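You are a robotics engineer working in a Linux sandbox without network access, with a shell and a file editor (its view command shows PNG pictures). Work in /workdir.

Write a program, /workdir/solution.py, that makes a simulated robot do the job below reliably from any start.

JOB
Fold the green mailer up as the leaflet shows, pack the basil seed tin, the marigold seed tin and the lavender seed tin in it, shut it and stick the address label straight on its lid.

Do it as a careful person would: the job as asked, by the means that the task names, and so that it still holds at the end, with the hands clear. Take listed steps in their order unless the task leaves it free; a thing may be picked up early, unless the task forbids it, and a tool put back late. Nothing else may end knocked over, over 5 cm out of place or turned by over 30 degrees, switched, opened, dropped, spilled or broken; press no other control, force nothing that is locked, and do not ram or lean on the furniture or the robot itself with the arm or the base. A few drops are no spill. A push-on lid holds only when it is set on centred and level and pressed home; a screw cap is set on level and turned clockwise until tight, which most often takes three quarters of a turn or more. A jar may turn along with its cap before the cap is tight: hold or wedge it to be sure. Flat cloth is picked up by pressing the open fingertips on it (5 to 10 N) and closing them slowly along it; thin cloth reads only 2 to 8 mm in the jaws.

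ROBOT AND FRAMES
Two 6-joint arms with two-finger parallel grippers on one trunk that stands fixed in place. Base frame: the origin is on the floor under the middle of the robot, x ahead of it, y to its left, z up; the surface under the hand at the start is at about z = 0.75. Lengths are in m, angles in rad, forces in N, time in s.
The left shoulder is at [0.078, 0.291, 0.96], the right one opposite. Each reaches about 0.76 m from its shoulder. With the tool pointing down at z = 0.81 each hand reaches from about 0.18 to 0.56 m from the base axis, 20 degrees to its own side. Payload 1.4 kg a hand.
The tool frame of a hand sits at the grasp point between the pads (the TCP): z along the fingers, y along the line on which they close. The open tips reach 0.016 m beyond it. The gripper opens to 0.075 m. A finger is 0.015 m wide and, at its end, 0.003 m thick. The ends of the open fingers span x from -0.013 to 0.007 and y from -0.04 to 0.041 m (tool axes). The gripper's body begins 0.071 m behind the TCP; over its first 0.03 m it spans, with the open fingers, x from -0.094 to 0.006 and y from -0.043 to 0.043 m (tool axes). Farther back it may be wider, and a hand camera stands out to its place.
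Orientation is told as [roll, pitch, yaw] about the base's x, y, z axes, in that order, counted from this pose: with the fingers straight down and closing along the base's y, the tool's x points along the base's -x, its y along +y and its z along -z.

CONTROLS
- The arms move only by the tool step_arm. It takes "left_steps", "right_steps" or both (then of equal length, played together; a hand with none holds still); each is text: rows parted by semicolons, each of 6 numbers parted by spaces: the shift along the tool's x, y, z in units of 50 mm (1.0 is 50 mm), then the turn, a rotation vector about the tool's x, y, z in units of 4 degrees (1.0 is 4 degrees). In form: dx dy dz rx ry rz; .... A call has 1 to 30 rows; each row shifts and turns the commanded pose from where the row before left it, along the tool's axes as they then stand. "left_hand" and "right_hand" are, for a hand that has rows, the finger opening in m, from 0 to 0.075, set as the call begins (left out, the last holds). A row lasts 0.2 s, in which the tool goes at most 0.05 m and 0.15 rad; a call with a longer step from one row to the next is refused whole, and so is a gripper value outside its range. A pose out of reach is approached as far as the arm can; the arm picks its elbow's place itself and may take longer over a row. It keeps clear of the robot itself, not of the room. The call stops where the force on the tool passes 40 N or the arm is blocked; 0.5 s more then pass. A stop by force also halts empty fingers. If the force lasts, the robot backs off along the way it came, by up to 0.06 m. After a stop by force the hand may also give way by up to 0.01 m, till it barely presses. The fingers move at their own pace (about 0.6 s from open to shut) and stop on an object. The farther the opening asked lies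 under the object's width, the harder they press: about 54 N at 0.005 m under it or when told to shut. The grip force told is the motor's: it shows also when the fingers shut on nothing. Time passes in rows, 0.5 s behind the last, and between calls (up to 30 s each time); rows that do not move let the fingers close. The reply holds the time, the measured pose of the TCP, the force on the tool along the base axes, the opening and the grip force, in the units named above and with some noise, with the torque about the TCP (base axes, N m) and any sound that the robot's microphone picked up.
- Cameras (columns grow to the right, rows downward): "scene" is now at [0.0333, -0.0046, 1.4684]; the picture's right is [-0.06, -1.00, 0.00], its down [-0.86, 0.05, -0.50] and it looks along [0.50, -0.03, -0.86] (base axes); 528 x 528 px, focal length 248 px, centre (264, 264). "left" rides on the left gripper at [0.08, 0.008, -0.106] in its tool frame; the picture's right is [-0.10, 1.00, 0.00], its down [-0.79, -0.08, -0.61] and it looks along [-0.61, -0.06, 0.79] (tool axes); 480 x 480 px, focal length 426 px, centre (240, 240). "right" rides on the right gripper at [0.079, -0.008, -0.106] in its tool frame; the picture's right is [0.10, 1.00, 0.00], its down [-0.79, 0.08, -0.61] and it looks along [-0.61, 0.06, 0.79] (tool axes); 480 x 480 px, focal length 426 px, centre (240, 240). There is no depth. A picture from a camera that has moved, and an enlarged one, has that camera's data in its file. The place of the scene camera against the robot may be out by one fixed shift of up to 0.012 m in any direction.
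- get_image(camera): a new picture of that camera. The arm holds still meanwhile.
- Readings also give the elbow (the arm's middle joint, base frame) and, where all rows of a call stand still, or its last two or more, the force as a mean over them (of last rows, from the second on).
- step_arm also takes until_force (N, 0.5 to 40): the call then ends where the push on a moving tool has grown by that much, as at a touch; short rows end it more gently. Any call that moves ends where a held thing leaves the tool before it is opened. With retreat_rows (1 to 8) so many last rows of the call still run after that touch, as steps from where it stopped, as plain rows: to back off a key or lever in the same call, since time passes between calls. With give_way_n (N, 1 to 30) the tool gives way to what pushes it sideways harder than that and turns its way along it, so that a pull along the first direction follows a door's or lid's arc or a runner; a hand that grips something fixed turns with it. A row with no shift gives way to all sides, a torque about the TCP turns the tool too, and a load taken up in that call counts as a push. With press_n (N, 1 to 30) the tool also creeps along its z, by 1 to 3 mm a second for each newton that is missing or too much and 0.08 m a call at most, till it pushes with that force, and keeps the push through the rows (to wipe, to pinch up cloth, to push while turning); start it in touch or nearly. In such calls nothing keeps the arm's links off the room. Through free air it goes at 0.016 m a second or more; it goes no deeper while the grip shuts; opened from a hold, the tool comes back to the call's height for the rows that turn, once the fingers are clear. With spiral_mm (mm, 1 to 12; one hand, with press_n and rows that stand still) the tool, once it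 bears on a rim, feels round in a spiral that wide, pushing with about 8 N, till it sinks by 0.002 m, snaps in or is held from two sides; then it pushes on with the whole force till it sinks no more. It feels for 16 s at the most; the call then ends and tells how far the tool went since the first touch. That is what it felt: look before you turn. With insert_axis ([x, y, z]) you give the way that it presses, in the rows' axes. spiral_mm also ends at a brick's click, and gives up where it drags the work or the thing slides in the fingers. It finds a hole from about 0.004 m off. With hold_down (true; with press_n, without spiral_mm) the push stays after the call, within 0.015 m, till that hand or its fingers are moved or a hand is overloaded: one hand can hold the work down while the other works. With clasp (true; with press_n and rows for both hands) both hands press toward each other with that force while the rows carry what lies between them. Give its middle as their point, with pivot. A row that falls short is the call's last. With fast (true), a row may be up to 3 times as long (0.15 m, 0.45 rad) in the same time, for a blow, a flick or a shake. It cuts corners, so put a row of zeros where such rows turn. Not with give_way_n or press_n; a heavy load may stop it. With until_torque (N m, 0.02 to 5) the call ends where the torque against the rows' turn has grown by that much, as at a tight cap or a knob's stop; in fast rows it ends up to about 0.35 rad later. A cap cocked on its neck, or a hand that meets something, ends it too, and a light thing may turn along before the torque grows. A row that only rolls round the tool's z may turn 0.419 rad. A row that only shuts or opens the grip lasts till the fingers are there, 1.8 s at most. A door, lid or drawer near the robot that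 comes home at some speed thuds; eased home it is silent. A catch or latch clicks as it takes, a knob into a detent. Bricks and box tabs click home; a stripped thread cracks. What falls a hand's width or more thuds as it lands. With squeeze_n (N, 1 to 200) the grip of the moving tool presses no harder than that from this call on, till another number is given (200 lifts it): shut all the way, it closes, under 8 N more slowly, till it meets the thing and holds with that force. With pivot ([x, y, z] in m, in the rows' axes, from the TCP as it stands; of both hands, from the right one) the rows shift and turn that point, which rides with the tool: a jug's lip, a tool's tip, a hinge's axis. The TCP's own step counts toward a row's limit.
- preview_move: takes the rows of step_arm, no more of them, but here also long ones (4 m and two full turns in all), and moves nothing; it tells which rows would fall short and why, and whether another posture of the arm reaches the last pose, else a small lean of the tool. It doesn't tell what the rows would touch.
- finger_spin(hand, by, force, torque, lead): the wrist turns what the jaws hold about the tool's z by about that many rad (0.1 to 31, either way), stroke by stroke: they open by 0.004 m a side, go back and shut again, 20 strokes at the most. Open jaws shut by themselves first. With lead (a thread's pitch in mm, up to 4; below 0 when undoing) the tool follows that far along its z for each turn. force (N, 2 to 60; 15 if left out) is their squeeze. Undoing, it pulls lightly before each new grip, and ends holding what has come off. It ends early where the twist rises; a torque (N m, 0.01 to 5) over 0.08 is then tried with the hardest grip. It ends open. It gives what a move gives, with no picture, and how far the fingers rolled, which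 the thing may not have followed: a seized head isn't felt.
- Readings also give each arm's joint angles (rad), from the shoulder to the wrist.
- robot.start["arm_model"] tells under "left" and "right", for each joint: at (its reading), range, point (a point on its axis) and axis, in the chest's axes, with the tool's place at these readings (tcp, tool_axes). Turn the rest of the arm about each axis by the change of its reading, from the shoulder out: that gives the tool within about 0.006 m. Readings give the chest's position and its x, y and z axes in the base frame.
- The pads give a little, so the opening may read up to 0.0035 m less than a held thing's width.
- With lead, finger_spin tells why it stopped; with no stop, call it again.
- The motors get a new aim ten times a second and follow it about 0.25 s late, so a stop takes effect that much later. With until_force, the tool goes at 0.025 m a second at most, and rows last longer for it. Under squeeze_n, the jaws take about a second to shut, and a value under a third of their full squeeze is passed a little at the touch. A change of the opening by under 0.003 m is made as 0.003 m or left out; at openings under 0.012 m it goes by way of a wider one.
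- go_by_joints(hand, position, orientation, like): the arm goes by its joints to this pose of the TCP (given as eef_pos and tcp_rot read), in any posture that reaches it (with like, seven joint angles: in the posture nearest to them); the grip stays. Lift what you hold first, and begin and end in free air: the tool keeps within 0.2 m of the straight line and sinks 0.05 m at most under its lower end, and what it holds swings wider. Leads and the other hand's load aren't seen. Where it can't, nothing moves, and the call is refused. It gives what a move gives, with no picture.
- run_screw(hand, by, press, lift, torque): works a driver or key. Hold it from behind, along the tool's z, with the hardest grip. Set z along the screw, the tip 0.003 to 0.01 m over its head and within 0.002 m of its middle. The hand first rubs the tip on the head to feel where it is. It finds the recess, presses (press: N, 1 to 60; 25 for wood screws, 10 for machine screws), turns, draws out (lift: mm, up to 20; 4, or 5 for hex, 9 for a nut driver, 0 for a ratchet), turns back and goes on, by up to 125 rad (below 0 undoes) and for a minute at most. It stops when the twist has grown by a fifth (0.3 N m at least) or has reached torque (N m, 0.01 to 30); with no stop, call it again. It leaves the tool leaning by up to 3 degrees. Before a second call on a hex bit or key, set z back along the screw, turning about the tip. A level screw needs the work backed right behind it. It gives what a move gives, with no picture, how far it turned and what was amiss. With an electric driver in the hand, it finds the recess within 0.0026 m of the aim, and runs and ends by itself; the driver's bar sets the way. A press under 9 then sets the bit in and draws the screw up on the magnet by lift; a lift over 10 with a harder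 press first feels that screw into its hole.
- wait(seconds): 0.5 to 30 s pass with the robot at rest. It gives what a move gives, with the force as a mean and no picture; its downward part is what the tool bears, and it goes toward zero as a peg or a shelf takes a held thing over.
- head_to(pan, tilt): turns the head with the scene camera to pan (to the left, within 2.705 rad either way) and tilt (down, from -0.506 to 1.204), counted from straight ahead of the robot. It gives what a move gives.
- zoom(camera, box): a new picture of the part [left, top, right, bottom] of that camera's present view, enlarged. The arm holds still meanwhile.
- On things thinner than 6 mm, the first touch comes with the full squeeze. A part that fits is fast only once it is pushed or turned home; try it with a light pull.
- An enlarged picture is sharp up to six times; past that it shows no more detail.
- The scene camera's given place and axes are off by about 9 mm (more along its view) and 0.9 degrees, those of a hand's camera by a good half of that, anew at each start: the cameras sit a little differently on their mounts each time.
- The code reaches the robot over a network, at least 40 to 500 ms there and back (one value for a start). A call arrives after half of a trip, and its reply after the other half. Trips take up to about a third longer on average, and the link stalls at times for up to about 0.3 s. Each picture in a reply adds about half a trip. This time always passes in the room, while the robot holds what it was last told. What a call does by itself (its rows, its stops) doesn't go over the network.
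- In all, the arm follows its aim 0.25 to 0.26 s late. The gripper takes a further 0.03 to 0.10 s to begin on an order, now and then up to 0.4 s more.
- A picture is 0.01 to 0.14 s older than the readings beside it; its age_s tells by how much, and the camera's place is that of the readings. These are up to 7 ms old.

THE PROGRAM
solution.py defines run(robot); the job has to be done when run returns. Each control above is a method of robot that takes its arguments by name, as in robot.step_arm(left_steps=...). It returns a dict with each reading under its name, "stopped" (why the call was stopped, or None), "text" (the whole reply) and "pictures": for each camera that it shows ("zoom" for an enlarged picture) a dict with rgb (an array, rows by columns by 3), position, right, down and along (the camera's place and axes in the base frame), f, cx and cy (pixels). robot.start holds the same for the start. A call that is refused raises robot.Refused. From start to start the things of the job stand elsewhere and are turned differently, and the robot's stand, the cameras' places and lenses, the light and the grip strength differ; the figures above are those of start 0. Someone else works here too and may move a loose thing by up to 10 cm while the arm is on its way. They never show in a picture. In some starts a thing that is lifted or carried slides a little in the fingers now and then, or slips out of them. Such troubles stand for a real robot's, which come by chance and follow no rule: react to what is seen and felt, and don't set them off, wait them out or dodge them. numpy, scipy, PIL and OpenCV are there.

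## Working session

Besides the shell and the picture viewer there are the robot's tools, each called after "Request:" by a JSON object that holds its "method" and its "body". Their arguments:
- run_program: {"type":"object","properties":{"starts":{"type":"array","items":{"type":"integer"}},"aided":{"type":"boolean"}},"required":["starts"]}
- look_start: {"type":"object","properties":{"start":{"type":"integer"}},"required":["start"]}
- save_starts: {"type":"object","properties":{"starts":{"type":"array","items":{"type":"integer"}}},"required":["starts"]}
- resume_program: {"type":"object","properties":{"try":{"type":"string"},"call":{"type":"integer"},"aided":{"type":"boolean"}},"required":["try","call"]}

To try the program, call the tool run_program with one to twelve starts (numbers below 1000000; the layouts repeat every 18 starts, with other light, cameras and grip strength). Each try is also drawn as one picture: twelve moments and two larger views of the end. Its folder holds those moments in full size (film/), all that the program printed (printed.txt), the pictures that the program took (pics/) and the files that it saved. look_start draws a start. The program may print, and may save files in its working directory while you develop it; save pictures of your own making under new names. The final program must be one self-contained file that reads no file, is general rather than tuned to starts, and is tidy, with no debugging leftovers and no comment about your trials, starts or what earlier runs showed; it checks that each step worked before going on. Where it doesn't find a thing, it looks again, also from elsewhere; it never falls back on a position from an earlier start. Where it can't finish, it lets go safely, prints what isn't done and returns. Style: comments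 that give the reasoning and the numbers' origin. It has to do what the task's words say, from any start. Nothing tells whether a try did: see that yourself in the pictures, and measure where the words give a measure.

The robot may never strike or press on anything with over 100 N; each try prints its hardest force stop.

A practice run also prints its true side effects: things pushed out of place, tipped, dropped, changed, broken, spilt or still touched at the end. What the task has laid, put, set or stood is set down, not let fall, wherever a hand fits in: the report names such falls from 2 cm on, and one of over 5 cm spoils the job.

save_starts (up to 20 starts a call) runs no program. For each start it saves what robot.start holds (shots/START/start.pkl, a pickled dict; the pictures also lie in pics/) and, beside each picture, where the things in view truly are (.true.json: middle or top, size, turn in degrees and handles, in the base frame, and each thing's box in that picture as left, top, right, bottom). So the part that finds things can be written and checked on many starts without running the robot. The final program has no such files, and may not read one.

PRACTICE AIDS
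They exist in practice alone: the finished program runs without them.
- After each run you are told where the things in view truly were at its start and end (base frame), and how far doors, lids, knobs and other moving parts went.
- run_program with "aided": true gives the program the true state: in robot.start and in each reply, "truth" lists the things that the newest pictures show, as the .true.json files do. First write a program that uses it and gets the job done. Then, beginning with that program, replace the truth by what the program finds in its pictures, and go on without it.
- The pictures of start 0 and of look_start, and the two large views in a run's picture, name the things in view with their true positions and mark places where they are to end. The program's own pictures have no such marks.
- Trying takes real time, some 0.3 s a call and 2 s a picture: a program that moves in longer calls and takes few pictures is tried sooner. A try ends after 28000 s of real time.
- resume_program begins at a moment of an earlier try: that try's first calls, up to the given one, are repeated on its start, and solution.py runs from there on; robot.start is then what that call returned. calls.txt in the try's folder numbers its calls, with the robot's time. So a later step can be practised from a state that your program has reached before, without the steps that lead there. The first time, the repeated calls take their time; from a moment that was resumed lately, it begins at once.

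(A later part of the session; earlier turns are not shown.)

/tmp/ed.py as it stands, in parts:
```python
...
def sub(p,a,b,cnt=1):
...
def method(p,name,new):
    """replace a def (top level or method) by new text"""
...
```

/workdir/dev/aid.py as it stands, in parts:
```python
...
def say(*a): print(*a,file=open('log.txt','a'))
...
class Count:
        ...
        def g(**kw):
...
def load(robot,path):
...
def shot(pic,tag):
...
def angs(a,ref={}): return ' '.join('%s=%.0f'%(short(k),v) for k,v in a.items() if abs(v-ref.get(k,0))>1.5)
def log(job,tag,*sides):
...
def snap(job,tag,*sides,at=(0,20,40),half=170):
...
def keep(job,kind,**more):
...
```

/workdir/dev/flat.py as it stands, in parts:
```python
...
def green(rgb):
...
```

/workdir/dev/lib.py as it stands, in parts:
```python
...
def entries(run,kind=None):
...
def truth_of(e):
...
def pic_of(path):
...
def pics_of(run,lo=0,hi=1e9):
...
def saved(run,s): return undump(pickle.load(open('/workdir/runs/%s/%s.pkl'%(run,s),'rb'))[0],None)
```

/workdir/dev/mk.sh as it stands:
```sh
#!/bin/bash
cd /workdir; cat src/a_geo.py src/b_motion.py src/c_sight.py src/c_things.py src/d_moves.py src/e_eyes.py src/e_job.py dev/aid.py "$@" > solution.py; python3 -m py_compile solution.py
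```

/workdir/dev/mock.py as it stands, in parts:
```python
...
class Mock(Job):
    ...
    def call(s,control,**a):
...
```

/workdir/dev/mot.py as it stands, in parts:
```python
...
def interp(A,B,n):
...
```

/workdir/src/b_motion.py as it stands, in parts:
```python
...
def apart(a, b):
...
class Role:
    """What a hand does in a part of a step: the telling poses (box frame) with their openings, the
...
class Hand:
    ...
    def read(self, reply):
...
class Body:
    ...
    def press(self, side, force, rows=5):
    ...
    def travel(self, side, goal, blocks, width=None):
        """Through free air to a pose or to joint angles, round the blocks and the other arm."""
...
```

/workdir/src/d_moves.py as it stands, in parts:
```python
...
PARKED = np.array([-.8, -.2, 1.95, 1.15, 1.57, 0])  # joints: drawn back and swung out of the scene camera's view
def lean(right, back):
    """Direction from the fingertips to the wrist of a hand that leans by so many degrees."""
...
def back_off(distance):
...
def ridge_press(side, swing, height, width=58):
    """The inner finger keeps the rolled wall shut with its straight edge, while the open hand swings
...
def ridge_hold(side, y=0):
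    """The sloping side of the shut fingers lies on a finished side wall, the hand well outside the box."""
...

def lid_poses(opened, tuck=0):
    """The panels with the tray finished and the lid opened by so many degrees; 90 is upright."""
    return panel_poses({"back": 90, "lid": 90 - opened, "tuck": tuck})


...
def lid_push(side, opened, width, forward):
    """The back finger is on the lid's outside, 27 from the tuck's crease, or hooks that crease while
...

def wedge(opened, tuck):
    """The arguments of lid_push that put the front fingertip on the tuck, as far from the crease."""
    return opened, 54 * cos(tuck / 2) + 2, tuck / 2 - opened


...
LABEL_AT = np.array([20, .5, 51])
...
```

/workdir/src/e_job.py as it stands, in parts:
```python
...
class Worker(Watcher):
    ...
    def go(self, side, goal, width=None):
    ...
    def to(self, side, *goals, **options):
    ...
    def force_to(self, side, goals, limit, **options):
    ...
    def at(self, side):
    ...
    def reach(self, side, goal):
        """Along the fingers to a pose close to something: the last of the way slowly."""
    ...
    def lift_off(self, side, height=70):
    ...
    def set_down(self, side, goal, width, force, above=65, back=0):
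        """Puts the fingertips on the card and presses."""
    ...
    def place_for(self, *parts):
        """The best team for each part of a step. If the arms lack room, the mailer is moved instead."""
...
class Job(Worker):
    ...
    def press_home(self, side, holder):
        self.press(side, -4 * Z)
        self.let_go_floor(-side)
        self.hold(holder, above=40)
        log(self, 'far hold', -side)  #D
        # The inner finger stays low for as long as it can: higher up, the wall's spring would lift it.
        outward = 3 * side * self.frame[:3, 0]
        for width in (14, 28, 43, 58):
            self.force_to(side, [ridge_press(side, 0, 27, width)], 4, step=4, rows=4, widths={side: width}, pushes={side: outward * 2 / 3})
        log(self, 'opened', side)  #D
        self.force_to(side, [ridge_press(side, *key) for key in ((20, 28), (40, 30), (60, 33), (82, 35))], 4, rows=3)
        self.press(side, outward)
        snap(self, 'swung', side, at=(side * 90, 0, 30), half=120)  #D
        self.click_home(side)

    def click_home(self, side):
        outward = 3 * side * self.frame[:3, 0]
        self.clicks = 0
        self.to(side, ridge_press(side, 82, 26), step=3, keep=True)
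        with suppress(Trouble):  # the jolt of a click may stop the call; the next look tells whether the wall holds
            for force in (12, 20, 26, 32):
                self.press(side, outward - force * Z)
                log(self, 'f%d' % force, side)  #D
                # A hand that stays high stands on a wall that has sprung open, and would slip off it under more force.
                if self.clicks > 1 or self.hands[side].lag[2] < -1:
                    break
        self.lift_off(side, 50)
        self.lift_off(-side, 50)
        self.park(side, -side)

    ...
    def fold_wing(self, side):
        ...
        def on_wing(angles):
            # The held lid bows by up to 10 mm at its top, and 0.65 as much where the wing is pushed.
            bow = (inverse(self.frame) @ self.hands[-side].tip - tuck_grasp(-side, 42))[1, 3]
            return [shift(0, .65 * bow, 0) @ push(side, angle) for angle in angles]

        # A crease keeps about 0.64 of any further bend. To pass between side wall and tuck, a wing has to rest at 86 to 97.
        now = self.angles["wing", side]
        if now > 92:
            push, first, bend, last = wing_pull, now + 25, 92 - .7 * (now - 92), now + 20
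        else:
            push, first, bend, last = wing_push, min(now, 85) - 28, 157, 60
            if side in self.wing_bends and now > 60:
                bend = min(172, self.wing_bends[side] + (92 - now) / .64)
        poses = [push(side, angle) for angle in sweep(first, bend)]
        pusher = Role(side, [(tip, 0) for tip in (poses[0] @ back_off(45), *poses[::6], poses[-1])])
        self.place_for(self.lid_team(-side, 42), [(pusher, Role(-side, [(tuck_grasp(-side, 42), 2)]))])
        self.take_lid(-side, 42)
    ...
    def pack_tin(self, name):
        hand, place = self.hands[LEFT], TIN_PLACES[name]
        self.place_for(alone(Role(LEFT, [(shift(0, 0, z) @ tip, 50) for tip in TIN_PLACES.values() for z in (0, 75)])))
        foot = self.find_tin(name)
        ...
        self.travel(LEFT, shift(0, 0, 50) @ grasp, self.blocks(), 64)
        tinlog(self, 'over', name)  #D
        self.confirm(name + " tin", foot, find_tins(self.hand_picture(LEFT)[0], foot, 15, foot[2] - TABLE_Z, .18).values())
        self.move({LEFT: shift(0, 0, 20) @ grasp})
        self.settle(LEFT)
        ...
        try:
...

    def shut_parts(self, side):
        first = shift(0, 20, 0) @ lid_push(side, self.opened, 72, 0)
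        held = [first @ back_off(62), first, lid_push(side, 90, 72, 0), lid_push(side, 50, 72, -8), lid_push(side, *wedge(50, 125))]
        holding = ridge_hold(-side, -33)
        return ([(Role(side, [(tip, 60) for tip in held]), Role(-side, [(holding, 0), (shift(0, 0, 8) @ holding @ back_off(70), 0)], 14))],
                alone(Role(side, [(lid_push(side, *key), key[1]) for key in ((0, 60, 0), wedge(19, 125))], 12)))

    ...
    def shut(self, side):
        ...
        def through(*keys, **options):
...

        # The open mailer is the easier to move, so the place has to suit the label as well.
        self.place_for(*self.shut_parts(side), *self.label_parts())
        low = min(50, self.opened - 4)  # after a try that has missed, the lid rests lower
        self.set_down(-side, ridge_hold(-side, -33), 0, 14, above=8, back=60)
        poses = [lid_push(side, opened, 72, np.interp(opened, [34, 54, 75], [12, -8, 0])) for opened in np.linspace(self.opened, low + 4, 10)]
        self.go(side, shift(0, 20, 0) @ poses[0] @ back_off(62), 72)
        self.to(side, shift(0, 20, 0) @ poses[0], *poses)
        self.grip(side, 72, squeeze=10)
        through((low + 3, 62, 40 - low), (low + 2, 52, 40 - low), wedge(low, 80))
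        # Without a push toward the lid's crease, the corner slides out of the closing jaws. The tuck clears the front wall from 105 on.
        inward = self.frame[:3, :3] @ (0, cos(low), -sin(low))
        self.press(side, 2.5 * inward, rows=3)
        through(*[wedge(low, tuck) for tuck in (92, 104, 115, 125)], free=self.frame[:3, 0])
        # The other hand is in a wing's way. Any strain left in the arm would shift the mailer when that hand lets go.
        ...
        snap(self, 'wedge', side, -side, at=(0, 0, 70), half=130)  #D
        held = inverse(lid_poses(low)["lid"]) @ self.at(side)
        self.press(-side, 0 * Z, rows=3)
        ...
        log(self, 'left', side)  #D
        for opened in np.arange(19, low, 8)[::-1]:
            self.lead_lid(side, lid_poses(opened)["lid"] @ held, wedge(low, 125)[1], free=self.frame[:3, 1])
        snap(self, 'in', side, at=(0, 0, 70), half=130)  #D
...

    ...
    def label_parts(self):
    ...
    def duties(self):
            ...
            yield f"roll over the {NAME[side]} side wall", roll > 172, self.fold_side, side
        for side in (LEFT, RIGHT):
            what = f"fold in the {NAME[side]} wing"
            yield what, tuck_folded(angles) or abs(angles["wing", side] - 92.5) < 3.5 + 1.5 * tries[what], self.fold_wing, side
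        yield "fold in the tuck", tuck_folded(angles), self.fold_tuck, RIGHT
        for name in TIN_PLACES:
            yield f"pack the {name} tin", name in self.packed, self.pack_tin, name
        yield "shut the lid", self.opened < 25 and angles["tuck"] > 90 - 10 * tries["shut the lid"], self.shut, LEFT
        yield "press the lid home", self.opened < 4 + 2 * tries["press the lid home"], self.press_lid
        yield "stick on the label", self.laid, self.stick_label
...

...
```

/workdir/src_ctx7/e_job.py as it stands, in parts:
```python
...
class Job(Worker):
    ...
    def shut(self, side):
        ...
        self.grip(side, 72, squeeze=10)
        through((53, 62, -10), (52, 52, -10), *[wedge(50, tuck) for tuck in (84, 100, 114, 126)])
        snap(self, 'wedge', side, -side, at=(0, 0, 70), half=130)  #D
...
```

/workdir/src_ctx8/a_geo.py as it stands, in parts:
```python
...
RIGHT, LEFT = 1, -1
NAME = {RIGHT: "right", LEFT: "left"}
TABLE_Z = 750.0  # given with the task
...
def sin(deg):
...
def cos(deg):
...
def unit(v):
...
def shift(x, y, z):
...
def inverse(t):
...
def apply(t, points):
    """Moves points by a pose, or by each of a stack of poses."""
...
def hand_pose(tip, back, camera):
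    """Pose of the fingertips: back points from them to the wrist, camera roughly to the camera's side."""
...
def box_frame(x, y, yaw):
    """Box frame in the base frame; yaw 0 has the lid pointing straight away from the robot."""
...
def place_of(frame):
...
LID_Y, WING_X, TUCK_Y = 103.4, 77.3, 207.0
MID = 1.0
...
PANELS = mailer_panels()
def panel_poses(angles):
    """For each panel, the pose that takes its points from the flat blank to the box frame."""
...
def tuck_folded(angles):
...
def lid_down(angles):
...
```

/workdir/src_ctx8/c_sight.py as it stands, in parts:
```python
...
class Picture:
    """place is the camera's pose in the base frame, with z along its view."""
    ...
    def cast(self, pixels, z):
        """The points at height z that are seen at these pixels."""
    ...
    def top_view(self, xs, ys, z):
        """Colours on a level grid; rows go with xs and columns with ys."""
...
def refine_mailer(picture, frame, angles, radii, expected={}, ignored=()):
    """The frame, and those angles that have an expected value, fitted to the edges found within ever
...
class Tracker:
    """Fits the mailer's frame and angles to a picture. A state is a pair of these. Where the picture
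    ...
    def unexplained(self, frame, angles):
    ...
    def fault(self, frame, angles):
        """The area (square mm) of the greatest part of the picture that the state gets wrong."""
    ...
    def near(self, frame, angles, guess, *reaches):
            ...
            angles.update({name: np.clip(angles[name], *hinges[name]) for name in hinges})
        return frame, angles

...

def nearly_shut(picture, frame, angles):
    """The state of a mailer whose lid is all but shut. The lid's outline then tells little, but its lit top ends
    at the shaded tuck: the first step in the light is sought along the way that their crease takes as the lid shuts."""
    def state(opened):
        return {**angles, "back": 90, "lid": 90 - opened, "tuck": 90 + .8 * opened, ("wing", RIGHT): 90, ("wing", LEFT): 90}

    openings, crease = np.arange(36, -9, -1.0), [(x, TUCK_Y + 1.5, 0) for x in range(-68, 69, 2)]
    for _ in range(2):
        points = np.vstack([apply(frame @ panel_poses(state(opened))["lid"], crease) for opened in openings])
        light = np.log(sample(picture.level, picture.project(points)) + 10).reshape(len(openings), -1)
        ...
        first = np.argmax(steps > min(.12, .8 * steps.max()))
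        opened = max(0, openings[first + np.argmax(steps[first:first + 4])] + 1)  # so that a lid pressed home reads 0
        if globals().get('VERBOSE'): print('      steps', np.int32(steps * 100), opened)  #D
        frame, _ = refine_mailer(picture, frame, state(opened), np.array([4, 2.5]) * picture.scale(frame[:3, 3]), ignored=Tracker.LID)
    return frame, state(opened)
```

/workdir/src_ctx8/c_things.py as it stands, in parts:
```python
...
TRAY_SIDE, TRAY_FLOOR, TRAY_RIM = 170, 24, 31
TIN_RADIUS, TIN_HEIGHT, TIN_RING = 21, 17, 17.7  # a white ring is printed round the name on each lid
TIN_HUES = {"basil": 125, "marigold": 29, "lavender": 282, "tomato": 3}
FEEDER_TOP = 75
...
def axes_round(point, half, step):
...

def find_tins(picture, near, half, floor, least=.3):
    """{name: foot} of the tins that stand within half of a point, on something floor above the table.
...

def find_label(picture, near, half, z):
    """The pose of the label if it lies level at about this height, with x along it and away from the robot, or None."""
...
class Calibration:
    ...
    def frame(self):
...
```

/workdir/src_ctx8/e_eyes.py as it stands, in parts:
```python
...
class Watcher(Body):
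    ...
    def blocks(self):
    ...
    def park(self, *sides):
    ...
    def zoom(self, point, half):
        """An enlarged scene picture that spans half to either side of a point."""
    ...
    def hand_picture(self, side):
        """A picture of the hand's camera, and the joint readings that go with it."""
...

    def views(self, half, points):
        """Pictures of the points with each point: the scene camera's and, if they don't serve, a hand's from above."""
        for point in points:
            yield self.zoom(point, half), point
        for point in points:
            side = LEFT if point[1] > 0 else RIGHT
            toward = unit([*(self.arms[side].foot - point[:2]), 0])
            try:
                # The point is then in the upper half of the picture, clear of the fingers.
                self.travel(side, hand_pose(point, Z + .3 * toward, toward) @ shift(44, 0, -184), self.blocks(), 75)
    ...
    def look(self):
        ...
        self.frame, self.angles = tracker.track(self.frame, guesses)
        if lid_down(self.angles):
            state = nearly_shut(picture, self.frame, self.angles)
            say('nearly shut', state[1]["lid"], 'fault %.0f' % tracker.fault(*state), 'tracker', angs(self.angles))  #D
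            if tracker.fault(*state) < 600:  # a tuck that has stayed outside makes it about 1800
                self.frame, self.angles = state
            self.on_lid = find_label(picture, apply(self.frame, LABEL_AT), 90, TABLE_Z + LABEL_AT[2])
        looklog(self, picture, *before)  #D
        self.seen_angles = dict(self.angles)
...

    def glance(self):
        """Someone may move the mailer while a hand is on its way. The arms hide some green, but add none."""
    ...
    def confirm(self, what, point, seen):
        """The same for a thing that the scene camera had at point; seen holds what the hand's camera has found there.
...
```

```bash
cd /workdir; cp -r src src_ctx9; cat > /tmp/e1.py <<'E'
exec(open('/workdir/dev/ed.py').read())
# 1 side walls
sub('e_job.py','''        outward = 3 * side * self.frame[:3, 0]
        for width in (14, 28, 43, 58):
            self.force_to(side, [ridge_press(side, 0, 27, width)], 4, step=4, rows=4, widths={side: width}, pushes={side: outward * 2 / 3})
        log(self, 'opened', side)  #D
        self.force_to(side, [ridge_press(side, *key) for key in ((20, 28), (40, 30), (60, 33), (82, 35))], 4, rows=3)
        self.press(side, outward)
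        snap(self, 'swung', side, at=(side * 90, 0, 30), half=120)  #D
        self.click_home(side)

    def click_home(self, side):
        outward = 3 * side * self.frame[:3, 0]
        self.clicks = 0
''','''        outward = side * self.frame[:3, 0]
        for width in (14, 28, 43, 58):
            self.force_to(side, [ridge_press(side, 0, 30, width)], 4, step=4, rows=4, widths={side: width}, pushes={side: 2 * outward})
        log(self, 'opened', side)  #D
        self.force_to(side, [ridge_press(side, *key) for key in ((20, 31), (40, 32), (60, 34), (82, 35))], 5, rows=3, pushes={side: 3 * outward})
        # With less than about 6 N, the wall stays a few degrees open and its tabs miss their slots.
        self.press(side, 7 * outward)
        snap(self, 'swung', side, at=(side * 90, 0, 30), half=120)  #D
        self.clicks = 0
''')
sub('e_job.py',"self.press(side, outward - force * Z)","self.press(side, 7 * outward - force * Z)")
# 3 wing
sub('e_job.py',"wing_pull, now + 25, 92 - .7 * (now - 92), now + 20","wing_pull, now + 25, 90, now + 20")
# 4 reopen
sub('d_moves.py','''def wedge(opened, tuck):''','''def lid_lift(side, angle):
    """Shut fingers from the front, their tips on a circle round the lid's crease that meets the tuck's inside near its root."""
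    return hand_pose(apply(lid_poses(angle)["lid"], (side * 10, TUCK_Y + 9, MID)), lean(side * 28, -52), side * X)


def wedge(opened, tuck):''')
sub('e_job.py','''    def shut_parts(self, side):
        first = shift(0, 20, 0) @ lid_push(side, self.opened, 72, 0)
''','''    def reopen(self):
        """After a try that has missed, the lid rests low and lacks the spring that presses it into the jaws."""
        def lifting(side, first, last):
            return [lid_lift(side, angle) for angle in np.linspace(first, last, 9)]

        def team(side):
            poses = lifting(side, self.opened - 24, 146)
            return Role(side, [(tip, 0) for tip in (poses[0] @ back_off(50), *poses[::4])]), ridge_holder(-side)

        (worker, holder), = self.place_for([team(RIGHT), team(LEFT)])
        side = worker.side
        self.set_down(-side, holder.tip, 0, holder.force, above=8, back=60)
        self.go(side, worker.tip, 0)
        self.force_to(side, lifting(side, self.opened - 24, 146), 4, step=12, rows=3)
        snap(self, 'reopened', side, -side, at=(0, 40, 100))  #D
        self.call("wait", seconds=10)
        self.to(side, *lifting(side, 146, 85))
        self.to(side, self.at(side) @ back_off(50))
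        self.angles["lid"] = -22
        self.lift_off(-side, 40)
        self.park(side, -side)

    def shut_parts(self, side):
        first = shift(0, 20, 0) @ lid_push(side, self.opened, 72, 0)
''')
sub('e_job.py','''        holding = ridge_hold(-side, -33)
        return ([(Role(side, [(tip, 60) for tip in held]), Role(-side, [(holding, 0), (shift(0, 0, 8) @ holding @ back_off(70), 0)], 14))],
''','''        return ([(Role(side, [(tip, 60) for tip in held]), ridge_holder(-side))],
''')
sub('d_moves.py','''def lid_poses(opened, tuck=0):''','''def ridge_holder(side):
    """So far forward, that hold is clear of the wings; it comes and goes under the lid's edge."""
    tip = ridge_hold(side, -33)
    return Role(side, [(tip, 0), (shift(0, 0, 8) @ tip @ back_off(70), 0)], 14)


def lid_poses(opened, tuck=0):''')
sub('e_job.py','''        self.place_for(*self.shut_parts(side), *self.label_parts())
        low = min(50, self.opened - 4)  # after a try that has missed, the lid rests lower
        self.set_down(-side, ridge_hold(-side, -33), 0, 14, above=8, back=60)
        poses = [lid_push(side, opened, 72, np.interp(opened, [34, 54, 75], [12, -8, 0])) for opened in np.linspace(self.opened, low + 4, 10)]
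''','''        holder = self.place_for(*self.shut_parts(side), *self.label_parts())[0][1]
        self.set_down(-side, holder.tip, 0, holder.force, above=8, back=60)
        poses = [lid_push(side, opened, 72, np.interp(opened, [54, 75], [-8, 0])) for opened in np.linspace(self.opened, 54, 10)]
''')
sub('e_job.py',"through((low + 3, 62, 40 - low), (low + 2, 52, 40 - low), wedge(low, 80))","through((53, 62, -10), (52, 52, -10), wedge(50, 80))")
sub('e_job.py',"(0, cos(low), -sin(low))","(0, cos(50), -sin(50))")
sub('e_job.py',"[wedge(low, tuck) for","[wedge(50, tuck) for")
sub('e_job.py','inverse(lid_poses(low)["lid"])','inverse(lid_poses(50)["lid"])')
sub('e_job.py',"for opened in np.arange(19, low, 8)[::-1]:","for opened in (43, 35, 27, 19):")
sub('e_job.py',"wedge(low, 125)[1]","wedge(50, 125)[1]")
sub('e_job.py','''        for side in (LEFT, RIGHT):
            what = f"fold in the {NAME[side]} wing"
            yield what, tuck_folded(angles) or abs(''','''        tucked = tuck_folded(angles) or self.packed
        for side in (LEFT, RIGHT):
            what = f"fold in the {NAME[side]} wing"
            yield what, tucked or abs(''')
sub('e_job.py','yield "fold in the tuck", tuck_folded(angles),','yield "fold in the tuck", tucked,')
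sub('e_job.py','''        yield "shut the lid", self.opened < 25 and angles["tuck"] > 90 - 10 * tries["shut the lid"], self.shut, LEFT
''','''        yield "lift the lid for another try", not TUCKED_IN < self.opened < 88, self.reopen
        yield "shut the lid", self.opened <= TUCKED_IN, self.shut, LEFT
''')
# 2 side view
sub('c_sight.py','''def nearly_shut(picture, frame, angles):''','''TUCKED_IN = 25  # a lid that is opened less has its tuck behind the front wall; with the tuck outside it springs farther up


def with_lid(angles, opened, tuck=None):
    """The finished mailer; unless told otherwise, its tuck lies along the front wall."""
    return {**angles, "back": 90, "lid": 90 - opened, "tuck": tuck or 90 + .8 * opened, ("wing", RIGHT): 90, ("wing", LEFT): 90}


def lid_by_outline(picture, frame, angles):
    """The angles that best fit the outline in a hand's picture from the side, above the fingers."""
    tracker = Tracker(picture, np.indices(picture.green.shape)[0] > .9 * picture.centre[1])
    states = [with_lid(angles, opened, tuck) for opened in range(0, 60, 3) for tuck in ((55, 63, 71) if opened > TUCKED_IN else [None])]
    if globals().get('VERBOSE'): print('      ', [(90 - s["lid"], round(tracker.unexplained(frame, s).sum() / 100)) for s in states])  #D
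    return min(states, key=lambda state: tracker.unexplained(frame, state).sum())


def nearly_shut(picture, frame, angles):''')
sub('c_sight.py','''    def state(opened):
        return {**angles, "back": 90, "lid": 90 - opened, "tuck": 90 + .8 * opened, ("wing", RIGHT): 90, ("wing", LEFT): 90}

    openings, crease = np.arange(36, -9, -1.0)''','''    openings, crease = np.arange(36, -9, -1.0)''')
sub('c_sight.py','panel_poses(state(opened))["lid"], crease)','lid_poses(opened)["lid"], crease)')
sub('c_sight.py','''        opened = max(0, openings[first + np.argmax(steps[first:first + 4])] + 1)  # so that a lid pressed home reads 0
''','''        opened = np.clip(openings[first + np.argmax(steps[first:first + 4])] + 1, 0, TUCKED_IN)  # a lid pressed home reads 0
        angles = with_lid(angles, opened)
''')
sub('c_sight.py','refine_mailer(picture, frame, state(opened), np','refine_mailer(picture, frame, angles, np')
sub('c_sight.py','    return frame, state(opened)','    return frame, angles')
method('e_eyes.py','views','''    def views(self, half, points):
        """Pictures of the points with each point: the scene camera's and, if they don't serve, a hand's."""
        for point in points:
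            yield self.zoom(point, half), point
        for point in points:
            picture = self.view_from_hand(LEFT if point[1] > 0 else RIGHT, point)
            if picture:
                yield picture, point
''')
sub('e_eyes.py','''    def views(self, half, points):''','''    def view_from_hand(self, side, point, beyond=0):
        """A picture from the arm's side that has the point, or one so far beyond it, above the fingers. None if out of reach."""
        toward, picture = unit([*(self.arms[side].foot - point[:2]), 0]), None
        with suppress(Trouble):
            self.travel(side, hand_pose(point - beyond * toward, Z + .3 * toward, toward) @ shift(44, 0, -184), self.blocks(), 75)
            picture, _ = self.hand_picture(side)
        self.park(side)
        return picture

    def views(self, half, points):''')
sub('e_eyes.py','''        if lid_down(self.angles):
            state = nearly_shut(picture, self.frame, self.angles)
            say('nearly shut', state[1]["lid"], 'fault %.0f' % tracker.fault(*state), 'tracker', angs(self.angles))  #D
            if tracker.fault(*state) < 600:  # a tuck that has stayed outside makes it about 1800
                self.frame, self.angles = state
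            self.on_lid = find_label(picture, apply(self.frame, LABEL_AT), 90, TABLE_Z + LABEL_AT[2])
''','''        if self.packed and self.angles["lid"] > 35:
            scene = self.last  #D
            self.see_lid(picture)
            self.last = scene  #D
''')
sub('e_eyes.py','''    def glance(self):''','''    def see_lid(self, picture):
        """To the scene camera, a lid that has sprung up by 40 degrees has much the outline of a shut one. The
        hand whose arm stands more to the mailer's side tells them apart."""
        for side in sorted(self.arms, key=lambda side: -abs(unit(self.arms[side].foot - self.frame[:2, 3]) @ self.frame[:2, 0])):
            aside = self.view_from_hand(side, apply(self.frame, (0, 0, 80)), 80)
            if aside:
                was = self.angles["lid"]  #D
                keep(self, 'aside', cam=aside.place); shot(self.last, 'aside')  #D
                self.angles = lid_by_outline(aside, self.frame, self.angles)
                say('aside', NAME[side], 'lid', self.angles["lid"], 'tuck %.0f' % self.angles["tuck"], 'tracker %.0f' % was)  #D
                break
        if 90 - self.angles["lid"] <= TUCKED_IN:
            self.frame, self.angles = nearly_shut(picture, self.frame, self.angles)
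        self.on_lid = find_label(picture, apply(self.frame, LABEL_AT), 90, TABLE_Z + LABEL_AT[2])

    def glance(self):''')
# 5 tins
sub('c_things.py','''TIN_HUES = {"basil": 125, "marigold": 29, "lavender": 282, "tomato": 3}''','''# Each lid's hue and how far it strays: the lamps' glare is warm, so it shifts the cool colours the most.
TIN_HUES = {"basil": (125, 40), "marigold": (34, 8), "lavender": (278, 40), "tomato": (4, 8)}''')
s=open('/workdir/src/c_things.py').read(); a=s.index('def find_tins('); b=s.index('def find_label(')
s=s[:a]+'''def find_lids(picture, near, half, floor, least=.3):
    """Foot and hue of the tins that stand within half of a point, on something floor above the table.
    A lid's ring matches by 0.4 to 0.9 unless the lid glares, other things by less than 0.2."""
    step, top = .5, TABLE_Z + floor + TIN_HEIGHT
    xs, ys = axes_round(near, half + TIN_RADIUS, step)
    view = picture.top_view(xs, ys, top)
    pale = np.log(view.min(-1) + 20)
    lines = np.clip(cv2.GaussianBlur(pale, (0, 0), .5 / step) - cv2.GaussianBlur(pale, (0, 0), 1.6 / step), -.04, .04) / .04
    radius = np.hypot(*np.mgrid[-50:51, -50:51]) * step
    ring, beside = np.abs(radius - TIN_RING) < .6, np.abs(np.abs(radius - TIN_RING) - 1.8) < .6
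    match = cv2.filter2D(lines, -1, ring / ring.sum() / 2 - beside / beside.sum() / 2)
    for _ in range(4):
        row, column = np.unravel_index(match.argmax(), match.shape)
        if match[row, column] < least:
            return
        away = np.hypot(xs[:, None] - xs[row], ys - ys[column])
        lid = view[away < TIN_RADIUS - 2]
        lid = lid[np.argsort(lid.sum(1))]
        # The darkest part has the least glare; dividing by the white print takes out the colour cast.
        colour = lid[:len(lid) // 4].mean(0) / (lid[-len(lid) // 10:].mean(0) + 1)
        yield np.array([xs[row], ys[column], TABLE_Z + floor]), cv2.cvtColor(colour[None, None], cv2.COLOR_RGB2HSV)[0, 0, 0]
        match[away < 1.7 * TIN_RADIUS] = 0


def find_tins(*where):
    """{name: foot}; of two lids with a like hue, the truer one gets the name."""
    named = [(*min((abs((usual - hue + 180) % 360 - 180) / spread, name) for name, (usual, spread) in TIN_HUES.items()), foot)
             for foot, hue in find_lids(*where)]
    return {name: foot for _, name, foot in sorted(named, key=lambda lid: -lid[0])}


'''+s[b:]
open('/workdir/src/c_things.py','w').write(s)
sub('e_job.py','''        self.confirm(name + " tin", foot, find_tins(self.hand_picture(LEFT)[0], foot, 15, foot[2] - TABLE_Z, .18).values())''','''        self.confirm(name + " tin", foot, [seen for seen, _ in find_lids(self.hand_picture(LEFT)[0], foot, 15, foot[2] - TABLE_Z, .18)])''')
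E
python3 /tmp/e1.py && dev/mk.sh dev/z1.py; sed -n '/^class Role/,/^class Placer/p' src/*.py | head -60; grep -n "def unit" -A3 src/a_geo.py; grep -n "^LID_Y\|TUCK_Y =\|^FLOOR_X" src/a_geo.py; cat dev/mock.py | head -60
```

```text
class Role:
    """What a hand does in a part of a step: the telling poses (box frame) with their openings, the
    force with which it presses down in the first of them, and what the step needs to carry it out."""

    def __init__(self, side, poses, force=0, how=None):
        self.side, self.poses, self.force, self.how, self.tip = side, poses, force, how, poses[0][0]
        self.balls = np.vstack([placed(hand_balls(width), tip) for tip, width in poses])


def teams(workers, helpers, room=3):
    """The pairs of roles that the two hands can play without meeting."""
    return [(a, b) for a in workers for b in helpers if a.side != b.side and apart(a.balls, b.balls) > room]


def alone(*roles):
    return [(role,) for role in roles]


class Placer:
38:def unit(v):
39-    return np.asarray(v, float) / np.linalg.norm(v)
40-
41-
124:FLOOR_X, FLOOR_Y = 85.75, 53.5  # creases of the side walls, and of the front and back walls
127:LID_Y, WING_X, TUCK_Y = 103.4, 77.3, 207.0
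# smoke test of the whole job with ideal arms: python3 dev/mock.py <layouts>
exec(open('/workdir/dev/off.py').read())
import traceback
for f in 'aided log snap tinlog lablog keep shot'.split(): globals()[f]=lambda *a,**k:None
def begin(j,what):
    j.report(); j.doing=what
MAX_TRIES=1
find_tins=lambda p,foot,*a:dict.fromkeys(TIN_PLACES,foot)
find_label=lambda *a:None
REST={'back':dict(),}
class Mock(Job):
    def __init__(s,k):
        s.k=k; st=start_of('075_start%d'%(27,35,36,40)[k%4])
        class R: start=st; Refused=KeyError
        Job.__init__(s,R); H=s.hands; world(s,k); s.hands=H
        for sd,h in H.items(): h.arm=s.arms[sd]; h.q=PARKED.copy(); h.tcp=h.arm.chain(h.q)[0]; h.start_anew()
        s.table=block((s.edge+500,0,TABLE_Z-50),(1000,3000,100)); s.doing=None; s.worst=[]; s.rows=0; s.out=''; s.t0=time.time(); s.total=0
        s.tray=shift(*LAY[k]['tray'],750)
    def report(s):
        if s.doing:
            w=min(s.worst) if s.worst else (99,''); s.total+=s.rows*.2
            t=''.join(w[:2] for w in s.doing.split() if w not in('fold','the','in','up','over','on'))
            s.out+=' %s%s'%(t,'[%.0f %s]'%w if w[0]<8 else '')
        s.worst=[]; s.rows=0
    def call(s,control,**a):
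        for sd,h in s.hands.items():
            h.q=h.goal.copy(); h.tcp=h.arm.chain(h.q)[0]
            w=a.get(NAME[sd]+'_hand')
            if w is not None:
                sq=a.get('squeeze_n',200)
                h.width=h.width-5 if sq==12 else 41 if sq==25 else max(w*1000,1.5)
        s.clicks+=1; s.rows+=a.get('seconds',.5)*5
        return dict(stopped=None,text='')
    def play(s,goals,*a,**k):
        n=max(map(len,goals.values())); s.rows+=n
        for i in sorted({*range(0,n,3),n-1}):
            B={sd:arm_balls(h.arm,goals[sd][min(i,len(goals[sd])-1)] if sd in goals else h.goal,min(h.width,k.get('widths',a[0] if a else {}).get(sd,99))) for sd,h in s.hands.items()}
            for sd in goals:
                m=np.vstack(B[sd][:2]); c=NAME[sd][0]
                for nm,b in [('robot',ROBOT)]+[(nm,[b]) for nm,b in s.things.items()]:
                    if not(nm=='tray' and 'pack' in s.doing or nm=='feeder' and 'label' in s.doing): s.worst.append((Obstacles(b).distance(m[:,:3],m[:,3]),c+'-'+nm))
                s.worst+=[(apart(m,np.vstack(B[-sd]))+7,'arms'),(apart(B[sd][0],B[sd][2]),c+'-self')]
        for sd,run in goals.items():
            d=np.abs(np.diff([s.hands[sd].goal]+run,axis=0)).max()
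            if d>.3: s.worst.append((-d*100,'jump'))
        Job.play(s,goals,*a,**k)
    def look(s):
        a=s.angles; s.on_lid=1
        for sd in(1,-1): a['wing',sd]+=4*(a['wing',sd]==88)
        if a['front']>60 and not a['front ear',1]: a['front ear',1]=a['front ear',-1]=-10
        if a['back']>60 and not a['back ear',1]: a['back ear',1]=a['back ear',-1]=-15
    def hand_picture(s,side): return None,None
    def seek(s,*a): return None
    def zoom(s,*a): return None
    def confirm(s,*a): pass
    def glance(s): pass
    def overview(s): pass
    def find_tin(s,name): return s.tray[:3,3]+dict(basil=(40,40,24),marigold=(-40,40,24),lavender=(40,-40,24))[name]
    def drag(s,fr,*t): s.out+=' D%s'%place_of(fr[-1]).round().astype(int); Job.drag(s,fr,*t)
    def carry(s,fr,*t): s.out+=' C%s'%place_of(fr[-1]).round().astype(int); Job.carry(s,fr,*t)
```

```bash
cd /workdir; tail -n 22 dev/mock.py; python3 - <<'E'
s=open('/workdir/dev/mock.py').read()
s=s.replace("find_label=lambda *a:None","find_label=lambda *a:None\nfind_lids=lambda *a:[]")
s=s.replace("""        if a['front']>60 and not""","""        if s.packed and a['lid']>35:
            if not getattr(s,'missed',0): s.missed=1; a.update(lid=54,tuck=58); s.tries['shut the lid']=0
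            sd=sorted(s.arms,key=lambda side:-abs(unit(s.arms[side].foot-s.frame[:2,3])@s.frame[:2,0]))[0]
            s.out+=' <%s %s %s>'%(NAME[sd][0],s.view_from_hand(sd,apply(s.frame,(0,0,80)),80),place_of(s.frame).round().astype(int)) if s.tries['shut the lid']<1 or s.rubbed else ''
        if a['front']>60 and not""").replace("def hand_picture(s,side): return None,None","def hand_picture(s,side): return 1,None")
open('/workdir/dev/mock.py','w').write(s)
E
cd /tmp; (OMP_NUM_THREADS=1 python3 /workdir/dev/mock.py 6 7 9 8 > /tmp/m1.txt 2>&1 &  OMP_NUM_THREADS=1 python3 /workdir/dev/mock.py 0 4 13 17 > /tmp/m2.txt 2>&1; wait); cat /tmp/m1.txt /tmp/m2.txt
```

```text
        Job.play(s,goals,*a,**k)
    def look(s):
        a=s.angles; s.on_lid=1
        for sd in(1,-1): a['wing',sd]+=4*(a['wing',sd]==88)
        if a['front']>60 and not a['front ear',1]: a['front ear',1]=a['front ear',-1]=-10
        if a['back']>60 and not a['back ear',1]: a['back ear',1]=a['back ear',-1]=-15
    def hand_picture(s,side): return None,None
    def seek(s,*a): return None
    def zoom(s,*a): return None
    def confirm(s,*a): pass
    def glance(s): pass
    def overview(s): pass
    def find_tin(s,name): return s.tray[:3,3]+dict(basil=(40,40,24),marigold=(-40,40,24),lavender=(40,-40,24))[name]
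    def drag(s,fr,*t): s.out+=' D%s'%place_of(fr[-1]).round().astype(int); Job.drag(s,fr,*t)
    def carry(s,fr,*t): s.out+=' C%s'%place_of(fr[-1]).round().astype(int); Job.carry(s,fr,*t)
    def withdraw(s): traceback.print_exc(limit=-4,file=sys.stdout); raise Trouble('stop')
if __name__=='__main__':
  for k in map(int,sys.argv[1:]):
    j=Mock(k)
    try: j.work()
    except Trouble as e: j.out+=' GAVE UP %s'%e
    j.report(); print(k,'%.0fs cpu %.0fs'%(j.total,time.time()-j.t0),re.sub(r'\[ ','[',re.sub(' +',' ',j.out)),flush=True)
6 1506s cpu 49s  frwa C[425 -28 -102] bawa bawa C[519 -8 -44] rifrea rifrea C[485 42 -44] ribaea ribaea C[463 -86 -24] lefrea lefrea C[407 -72 -4] lebaea lebaea C[392 -70 -4] crriinwa crriinwa rorisiwa C[392 -70 -16] crleinwa crleinwa rolesiwa C[388 -70 -8] lewi lewi C[388 -40 -4] riwi riwi C[355 -44 -24] tu tu pabati pamati palati C[406 56 24] shli <l 1 [406 56 24]> shli lilifoantr shli stla <l 1 [406 56 24]> prlaflli
7 1497s cpu 57s  frwa C[435 -76 -104] bawa bawa C[505 -22 -6] rifrea rifrea C[449 -22 -4] ribaea ribaea C[415 -134 -4] lefrea lefrea C[407 -128 0] lebaea lebaea C[397 -72 0] crriinwa crriinwa rorisiwa C[397 -72 -14] crleinwa crleinwa rolesiwa C[388 -70 -6] lewi lewi C[388 -70 -2] riwi riwi tu pabati pamati palati C[435 56 28] shli <l 1 [435 56 28]> shli lilifoantr shli stla <l 1 [435 56 28]> prlaflli
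9 1555s cpu 73s  D[335 -108 46] frwa frwa C[346 3 -77] bawa C[364 46 -98] bawa bawa C[410 -60 -2] rifrea[7 r-tray] rifrea[-1 r-feeder] C[382 -76 -6] ribaea ribaea C[316 -204 -20] lefrea lefrea C[349 -156 8] lebaea lebaea C[349 -98 8] crriinwa crriinwa rorisiwa C[358 -102 -22] crleinwa crleinwa rolesiwa C[322 -114 -10] lewi lewi riwi tu C[340 -114 -10] pabati pabati pamati palati C[373 14 28] shli <l 1 [373 14 28]> shli lilifoantr[5 l-robot] shli stla <l 1 [373 14 28]> prlaflli
8 1533s cpu 61s  D[484 -2 16] frwa frwa C[485 -2 -104] bawa bawa C[527 8 -46] rifrea rifrea C[522 14 -50] ribaea ribaea C[466 -92 -24] lefrea lefrea C[438 -86 0] lebaea lebaea crriinwa rorisiwa C[437 -88 -14] crleinwa crleinwa rolesiwa C[424 -86 -6] lewi lewi C[433 -24 0] riwi riwi C[405 -28 -22] tu tu pabati pamati palati C[452 26 24] shli <l 1 [452 26 24]> shli lilifoantr shli stla <l 1 [452 26 24]> prlaflli
0 1470s cpu 50s  frwa C[460 62 -76] bawa bawa C[502 42 -38] rifrea rifrea ribaea C[423 -128 -30] lefrea lefrea C[372 -114 -10] lebaea lebaea C[413 -44 -10] crriinwa crriinwa rorisiwa crleinwa rolesiwa C[414 -44 -6] lewi lewi C[400 -38 -6] riwi riwi C[358 -38 -8] tu tu pabati pamati palati C[446 52 24] shli <l 1 [446 52 24]> shli lilifoantr shli stla <l 1 [446 52 24]> prlaflli
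4 1502s cpu 72s  D[362 -246 32] frwa frwa C[404 -72 -72] bawa bawa C[456 -160 -10] rifrea rifrea[1 r-feeder] ribaea C[344 -278 -10] lefrea lefrea C[330 -262 -6] lebaea lebaea C[404 -194 -6] crriinwa crriinwa rorisiwa C[348 -172 -28] crleinwa crleinwa rolesiwa C[335 -160 -18] lewi lewi C[353 -120 -8] riwi riwi tu pabati pamati palati C[419 -60 26] shli <l None [419 -60 26]> shli lilifoantr shli stla <l None [419 -60 26]> prlaflli
13 1523s cpu 71s  D[367 -156 36] frwa frwa C[428 -88 -86] bawa bawa C[451 -140 -4] rifrea rifrea C[447 -140 -14] ribaea ribaea C[442 -252 -2] lefrea lefrea C[405 -252 6] lebaea lebaea C[404 -188 6] crriinwa crriinwa rorisiwa C[353 -162 -24] crleinwa crleinwa rolesiwa C[353 -162 -14] lewi lewi C[344 -88 -12] riwi riwi tu pabati pamati palati C[414 -38 24] shli <l None [414 -38 24]> shli lilifoantr shli stla <l None [414 -38 24]> prlaflli
17 1508s cpu 49s  frwa C[475 -140 -102] bawa bawa C[484 -144 -10] rifrea rifrea C[415 -114 -10] ribaea ribaea C[400 -128 -8] lefrea lefrea C[400 -160 -2] lebaea lebaea C[428 -162 -2] crriinwa crriinwa rorisiwa C[405 -108 -6] crleinwa crleinwa rolesiwa[3 arms] C[414 -66 -6] lewi lewi C[423 -18 0] riwi riwi C[405 -92 -32] tu tu C[433 -44 -32] pabati pabati pamati palati C[438 -16 24] shli <l None [438 -16 24]> shli lilifoantr shli stla <l None [438 -16 24]> prlaflli
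```

```bash
cd /workdir; cat > /tmp/e2.py <<'E'
exec(open('/workdir/dev/ed.py').read())
method('e_eyes.py','view_from_hand','''    def view_from_hand(self, side, point, beyond=0):
        """A picture from the arm's side that has the point, or one so far beyond it, above the fingers.
        The hand leans as much as it must to get there. None if it can't."""
        toward = unit([*(self.arms[side].foot - point[:2]), 0])
        for slope in (.3, .6, .9):
            with suppress(Trouble):
                self.travel(side, hand_pose(point - beyond * toward, Z + slope * toward, toward) @ shift(44, 0, -184), self.blocks(), 75)
                picture, _ = self.hand_picture(side)
                self.park(side)
                return picture
        self.park(side)
''')
E
python3 /tmp/e2.py; sed -n '/def travel/,/^    def [a-z]/p' src/b_motion.py; cat > dev/t5.py <<'E'
exec(open('/workdir/dev/mock.py').read().split("if __name__")[0])
for k,pl in((4,(419,-60,26)),(13,(414,-38,24)),(17,(438,-16,24)),(17,(470,-90,30)),(9,(373,14,28)),(9,(330,100,28))):
    j=Mock(k); j.doing=''; j.frame=box_frame(*pl); j.angles=with_lid({**dict.fromkeys(PANELS,90)},0)
    tr=j.travel; got=[]
    def t(side,g,*a):
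        tr(side,g,*a)
        if g is not PARKED: got.append((g[:3,3].round(),g[2,2].round(2)))
    j.travel=t; print(k,pl,j.view_from_hand(LEFT,apply(j.frame,(0,0,80)),80),got,min(j.worst) if j.worst else 0)
E
cd /tmp; OMP_NUM_THREADS=1 python3 /workdir/dev/t5.py
```

```text
    def travel(self, side, goal, blocks, width=None):
        """Through free air to a pose or to joint angles, round the blocks and the other arm."""
        hand = self.hands[side]
        goal = hand.arm.solve(goal) if np.ndim(goal) == 2 else np.array(goal, float)
        route = find_route(hand.arm, hand.goal, goal, max(hand.width, width or 0), self.obstacles(side, blocks))
        goals = []
        for a, b in zip([hand.goal] + route, route):
            fine = np.linspace(a, b, 40)
            tcps = [hand.arm.chain(q)[0] for q in fine]
            # Rows of 35 mm or 7 degrees, and no joint faster than 0.12 rad a row.
            rows = np.cumsum([0] + [max(*(gap(s, t) / np.array([35, 7])), np.abs(fine[1] - a).max() / .12, 1e-6)
                                    for s, t in zip(tcps, tcps[1:])])
            goals += [a + (b - a) * f for f in np.interp(np.linspace(0, rows[-1], int(rows[-1]) + 2), rows, np.linspace(0, 1, 40))]
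        self.play({side: goals + [goal]}, {} if width is None else {side: width}, {side: np.zeros(3)})
        if hand.adrift or np.abs(hand.q - goal).max() > .08:
            # After a stop or a row cut short, the robot counts on from elsewhere; an absolute order sets that right.
            tcp = hand.arm.chain(goal)[0]
            self.call("go_by_joints", hand=hand.name, position=list(tcp[:3, 3] / 1000), like=list(np.insert(goal, 2, 0)),
                      orientation=list(Rotation.from_matrix(tcp[:3, :3] @ DOWN).as_euler("xyz")))
            hand.aim, hand.lead, hand.adrift = tcp, np.zeros(6), False
            if np.abs(hand.q - goal).max() > .08:
                raise Trouble(f"the {hand.name} hand did not get where it was sent")
4 (419, -60, 26) 1 [(array([382., -23., 965.]), np.float64(-0.86))] (np.float64(43.81896293913307), 'l-self')
13 (414, -38, 24) 1 [(array([376.,  -2., 965.]), np.float64(-0.86))] (np.float64(50.678694991478125), 'l-self')
17 (438, -16, 24) 1 [(array([398.,  18., 965.]), np.float64(-0.86))] (np.float64(50.678694991478125), 'l-self')
17 (470, -90, 30) 1 [(array([432., -54., 965.]), np.float64(-0.86))] (np.float64(50.678694991478125), 'l-self')
9 (373, 14, 28) 1 [(array([362.,  24., 994.]), np.float64(-0.96))] (np.float64(50.678694991478125), 'l-self')
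9 (330, 100, 28) 1 [(array([318., 109., 994.]), np.float64(-0.96))] (np.float64(50.678694991478125), 'l-self')
```

```bash
cd /workdir; cat > dev/t6.py <<'E'
exec(open('/workdir/dev/lib.py').read())
for e in [e for e in entries('086_start160','labelhand') if e['tag'] in('above','drawn')]:
    F,a=true=truth_of(e); P=Picture(e['data'],e['cam']); print(a['lid'],angs(lid_by_outline(P,e['frame'],e['angles']))[:40])
for d in sorted(glob.glob('/workdir/runs/08[456]_*')):
    run=d.split('/')[-1]; L=open(d+'/log.txt').read()
    m=re.search(r'===== pack the basil tin\nSAVED (s\d+) call (\d+)',L)
    if not m: continue
    j=saved(run,m[1]); n=int(m[2]); out=''; tr=pickle.load(open(d+'/%s.pkl'%m[1],'rb'))[2]
    k,p=pics_of(run,n+1,n+3)[0]
    if 'zoom' in p:
        f=find_tins(Picture(pic_of(p),j.calibration.scene),j.tray[:3,3],90,TRAY_FLOOR)
        out+=' '.join('%s %.0f'%(k[:3],np.linalg.norm((v-apply(j.G,np.array(tr[k+' seed tin']['centre'])*1000))[:2])) for k,v in f.items())
    for e in entries(run,'look'):
        if 'lavender' in e['doing']:
            f=find_tins(Picture(e['data'],e['scene']),e['frame'][:3,3],75,2); out+=' | '+' '.join('%s %.0f'%(k[:3],np.linalg.norm((v-apply(j.G,np.array(e['truth'][k+' seed tin']['centre'])*1000))[:2])) for k,v in f.items())
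    print(run,out)
E
OMP_NUM_THREADS=1 python3 dev/t6.py; dev/mk.sh dev/z2.py
```

```text
51.9 front=89 back=90 lid=57 tuck=55 Rfe=90 R
87.2 front=89 back=90 lid=90 tuck=90 Rfe=90 R
084_start109 mar 3 tom 4 bas 4 lav 4 | mar 1 bas 1 lav 1
084_start111 tom 1 bas 2 mar 2 lav 3 | mar 1 bas 1 lav 1
084_start121 tom 3 mar 4 lav 3 bas 3 | mar 1 bas 1 lav 1
085_start130 bas 2 tom 1 lav 2 mar 2 | bas 1 lav 1 mar 1
085_start134 mar 2 lav 3 tom 3 bas 2 | mar 1 lav 0 bas 1
085_start140 mar 4 tom 4 lav 4 bas 4 | mar 0 bas 2 lav 1
086_start154 tom 2 mar 2 bas 3 lav 3 | mar 2 bas 1 lav 1
086_start156 tom 3 lav 4 bas 3 mar 4 | lav 1 bas 1 mar 0
086_start159 bas 1 tom 2 mar 1 lav 2 | mar 0 bas 0 lav 0
086_start160 lav 3 tom 3 mar 3 bas 4 | mar 1 bas 1 | mar 1 lav 1 bas 1
```

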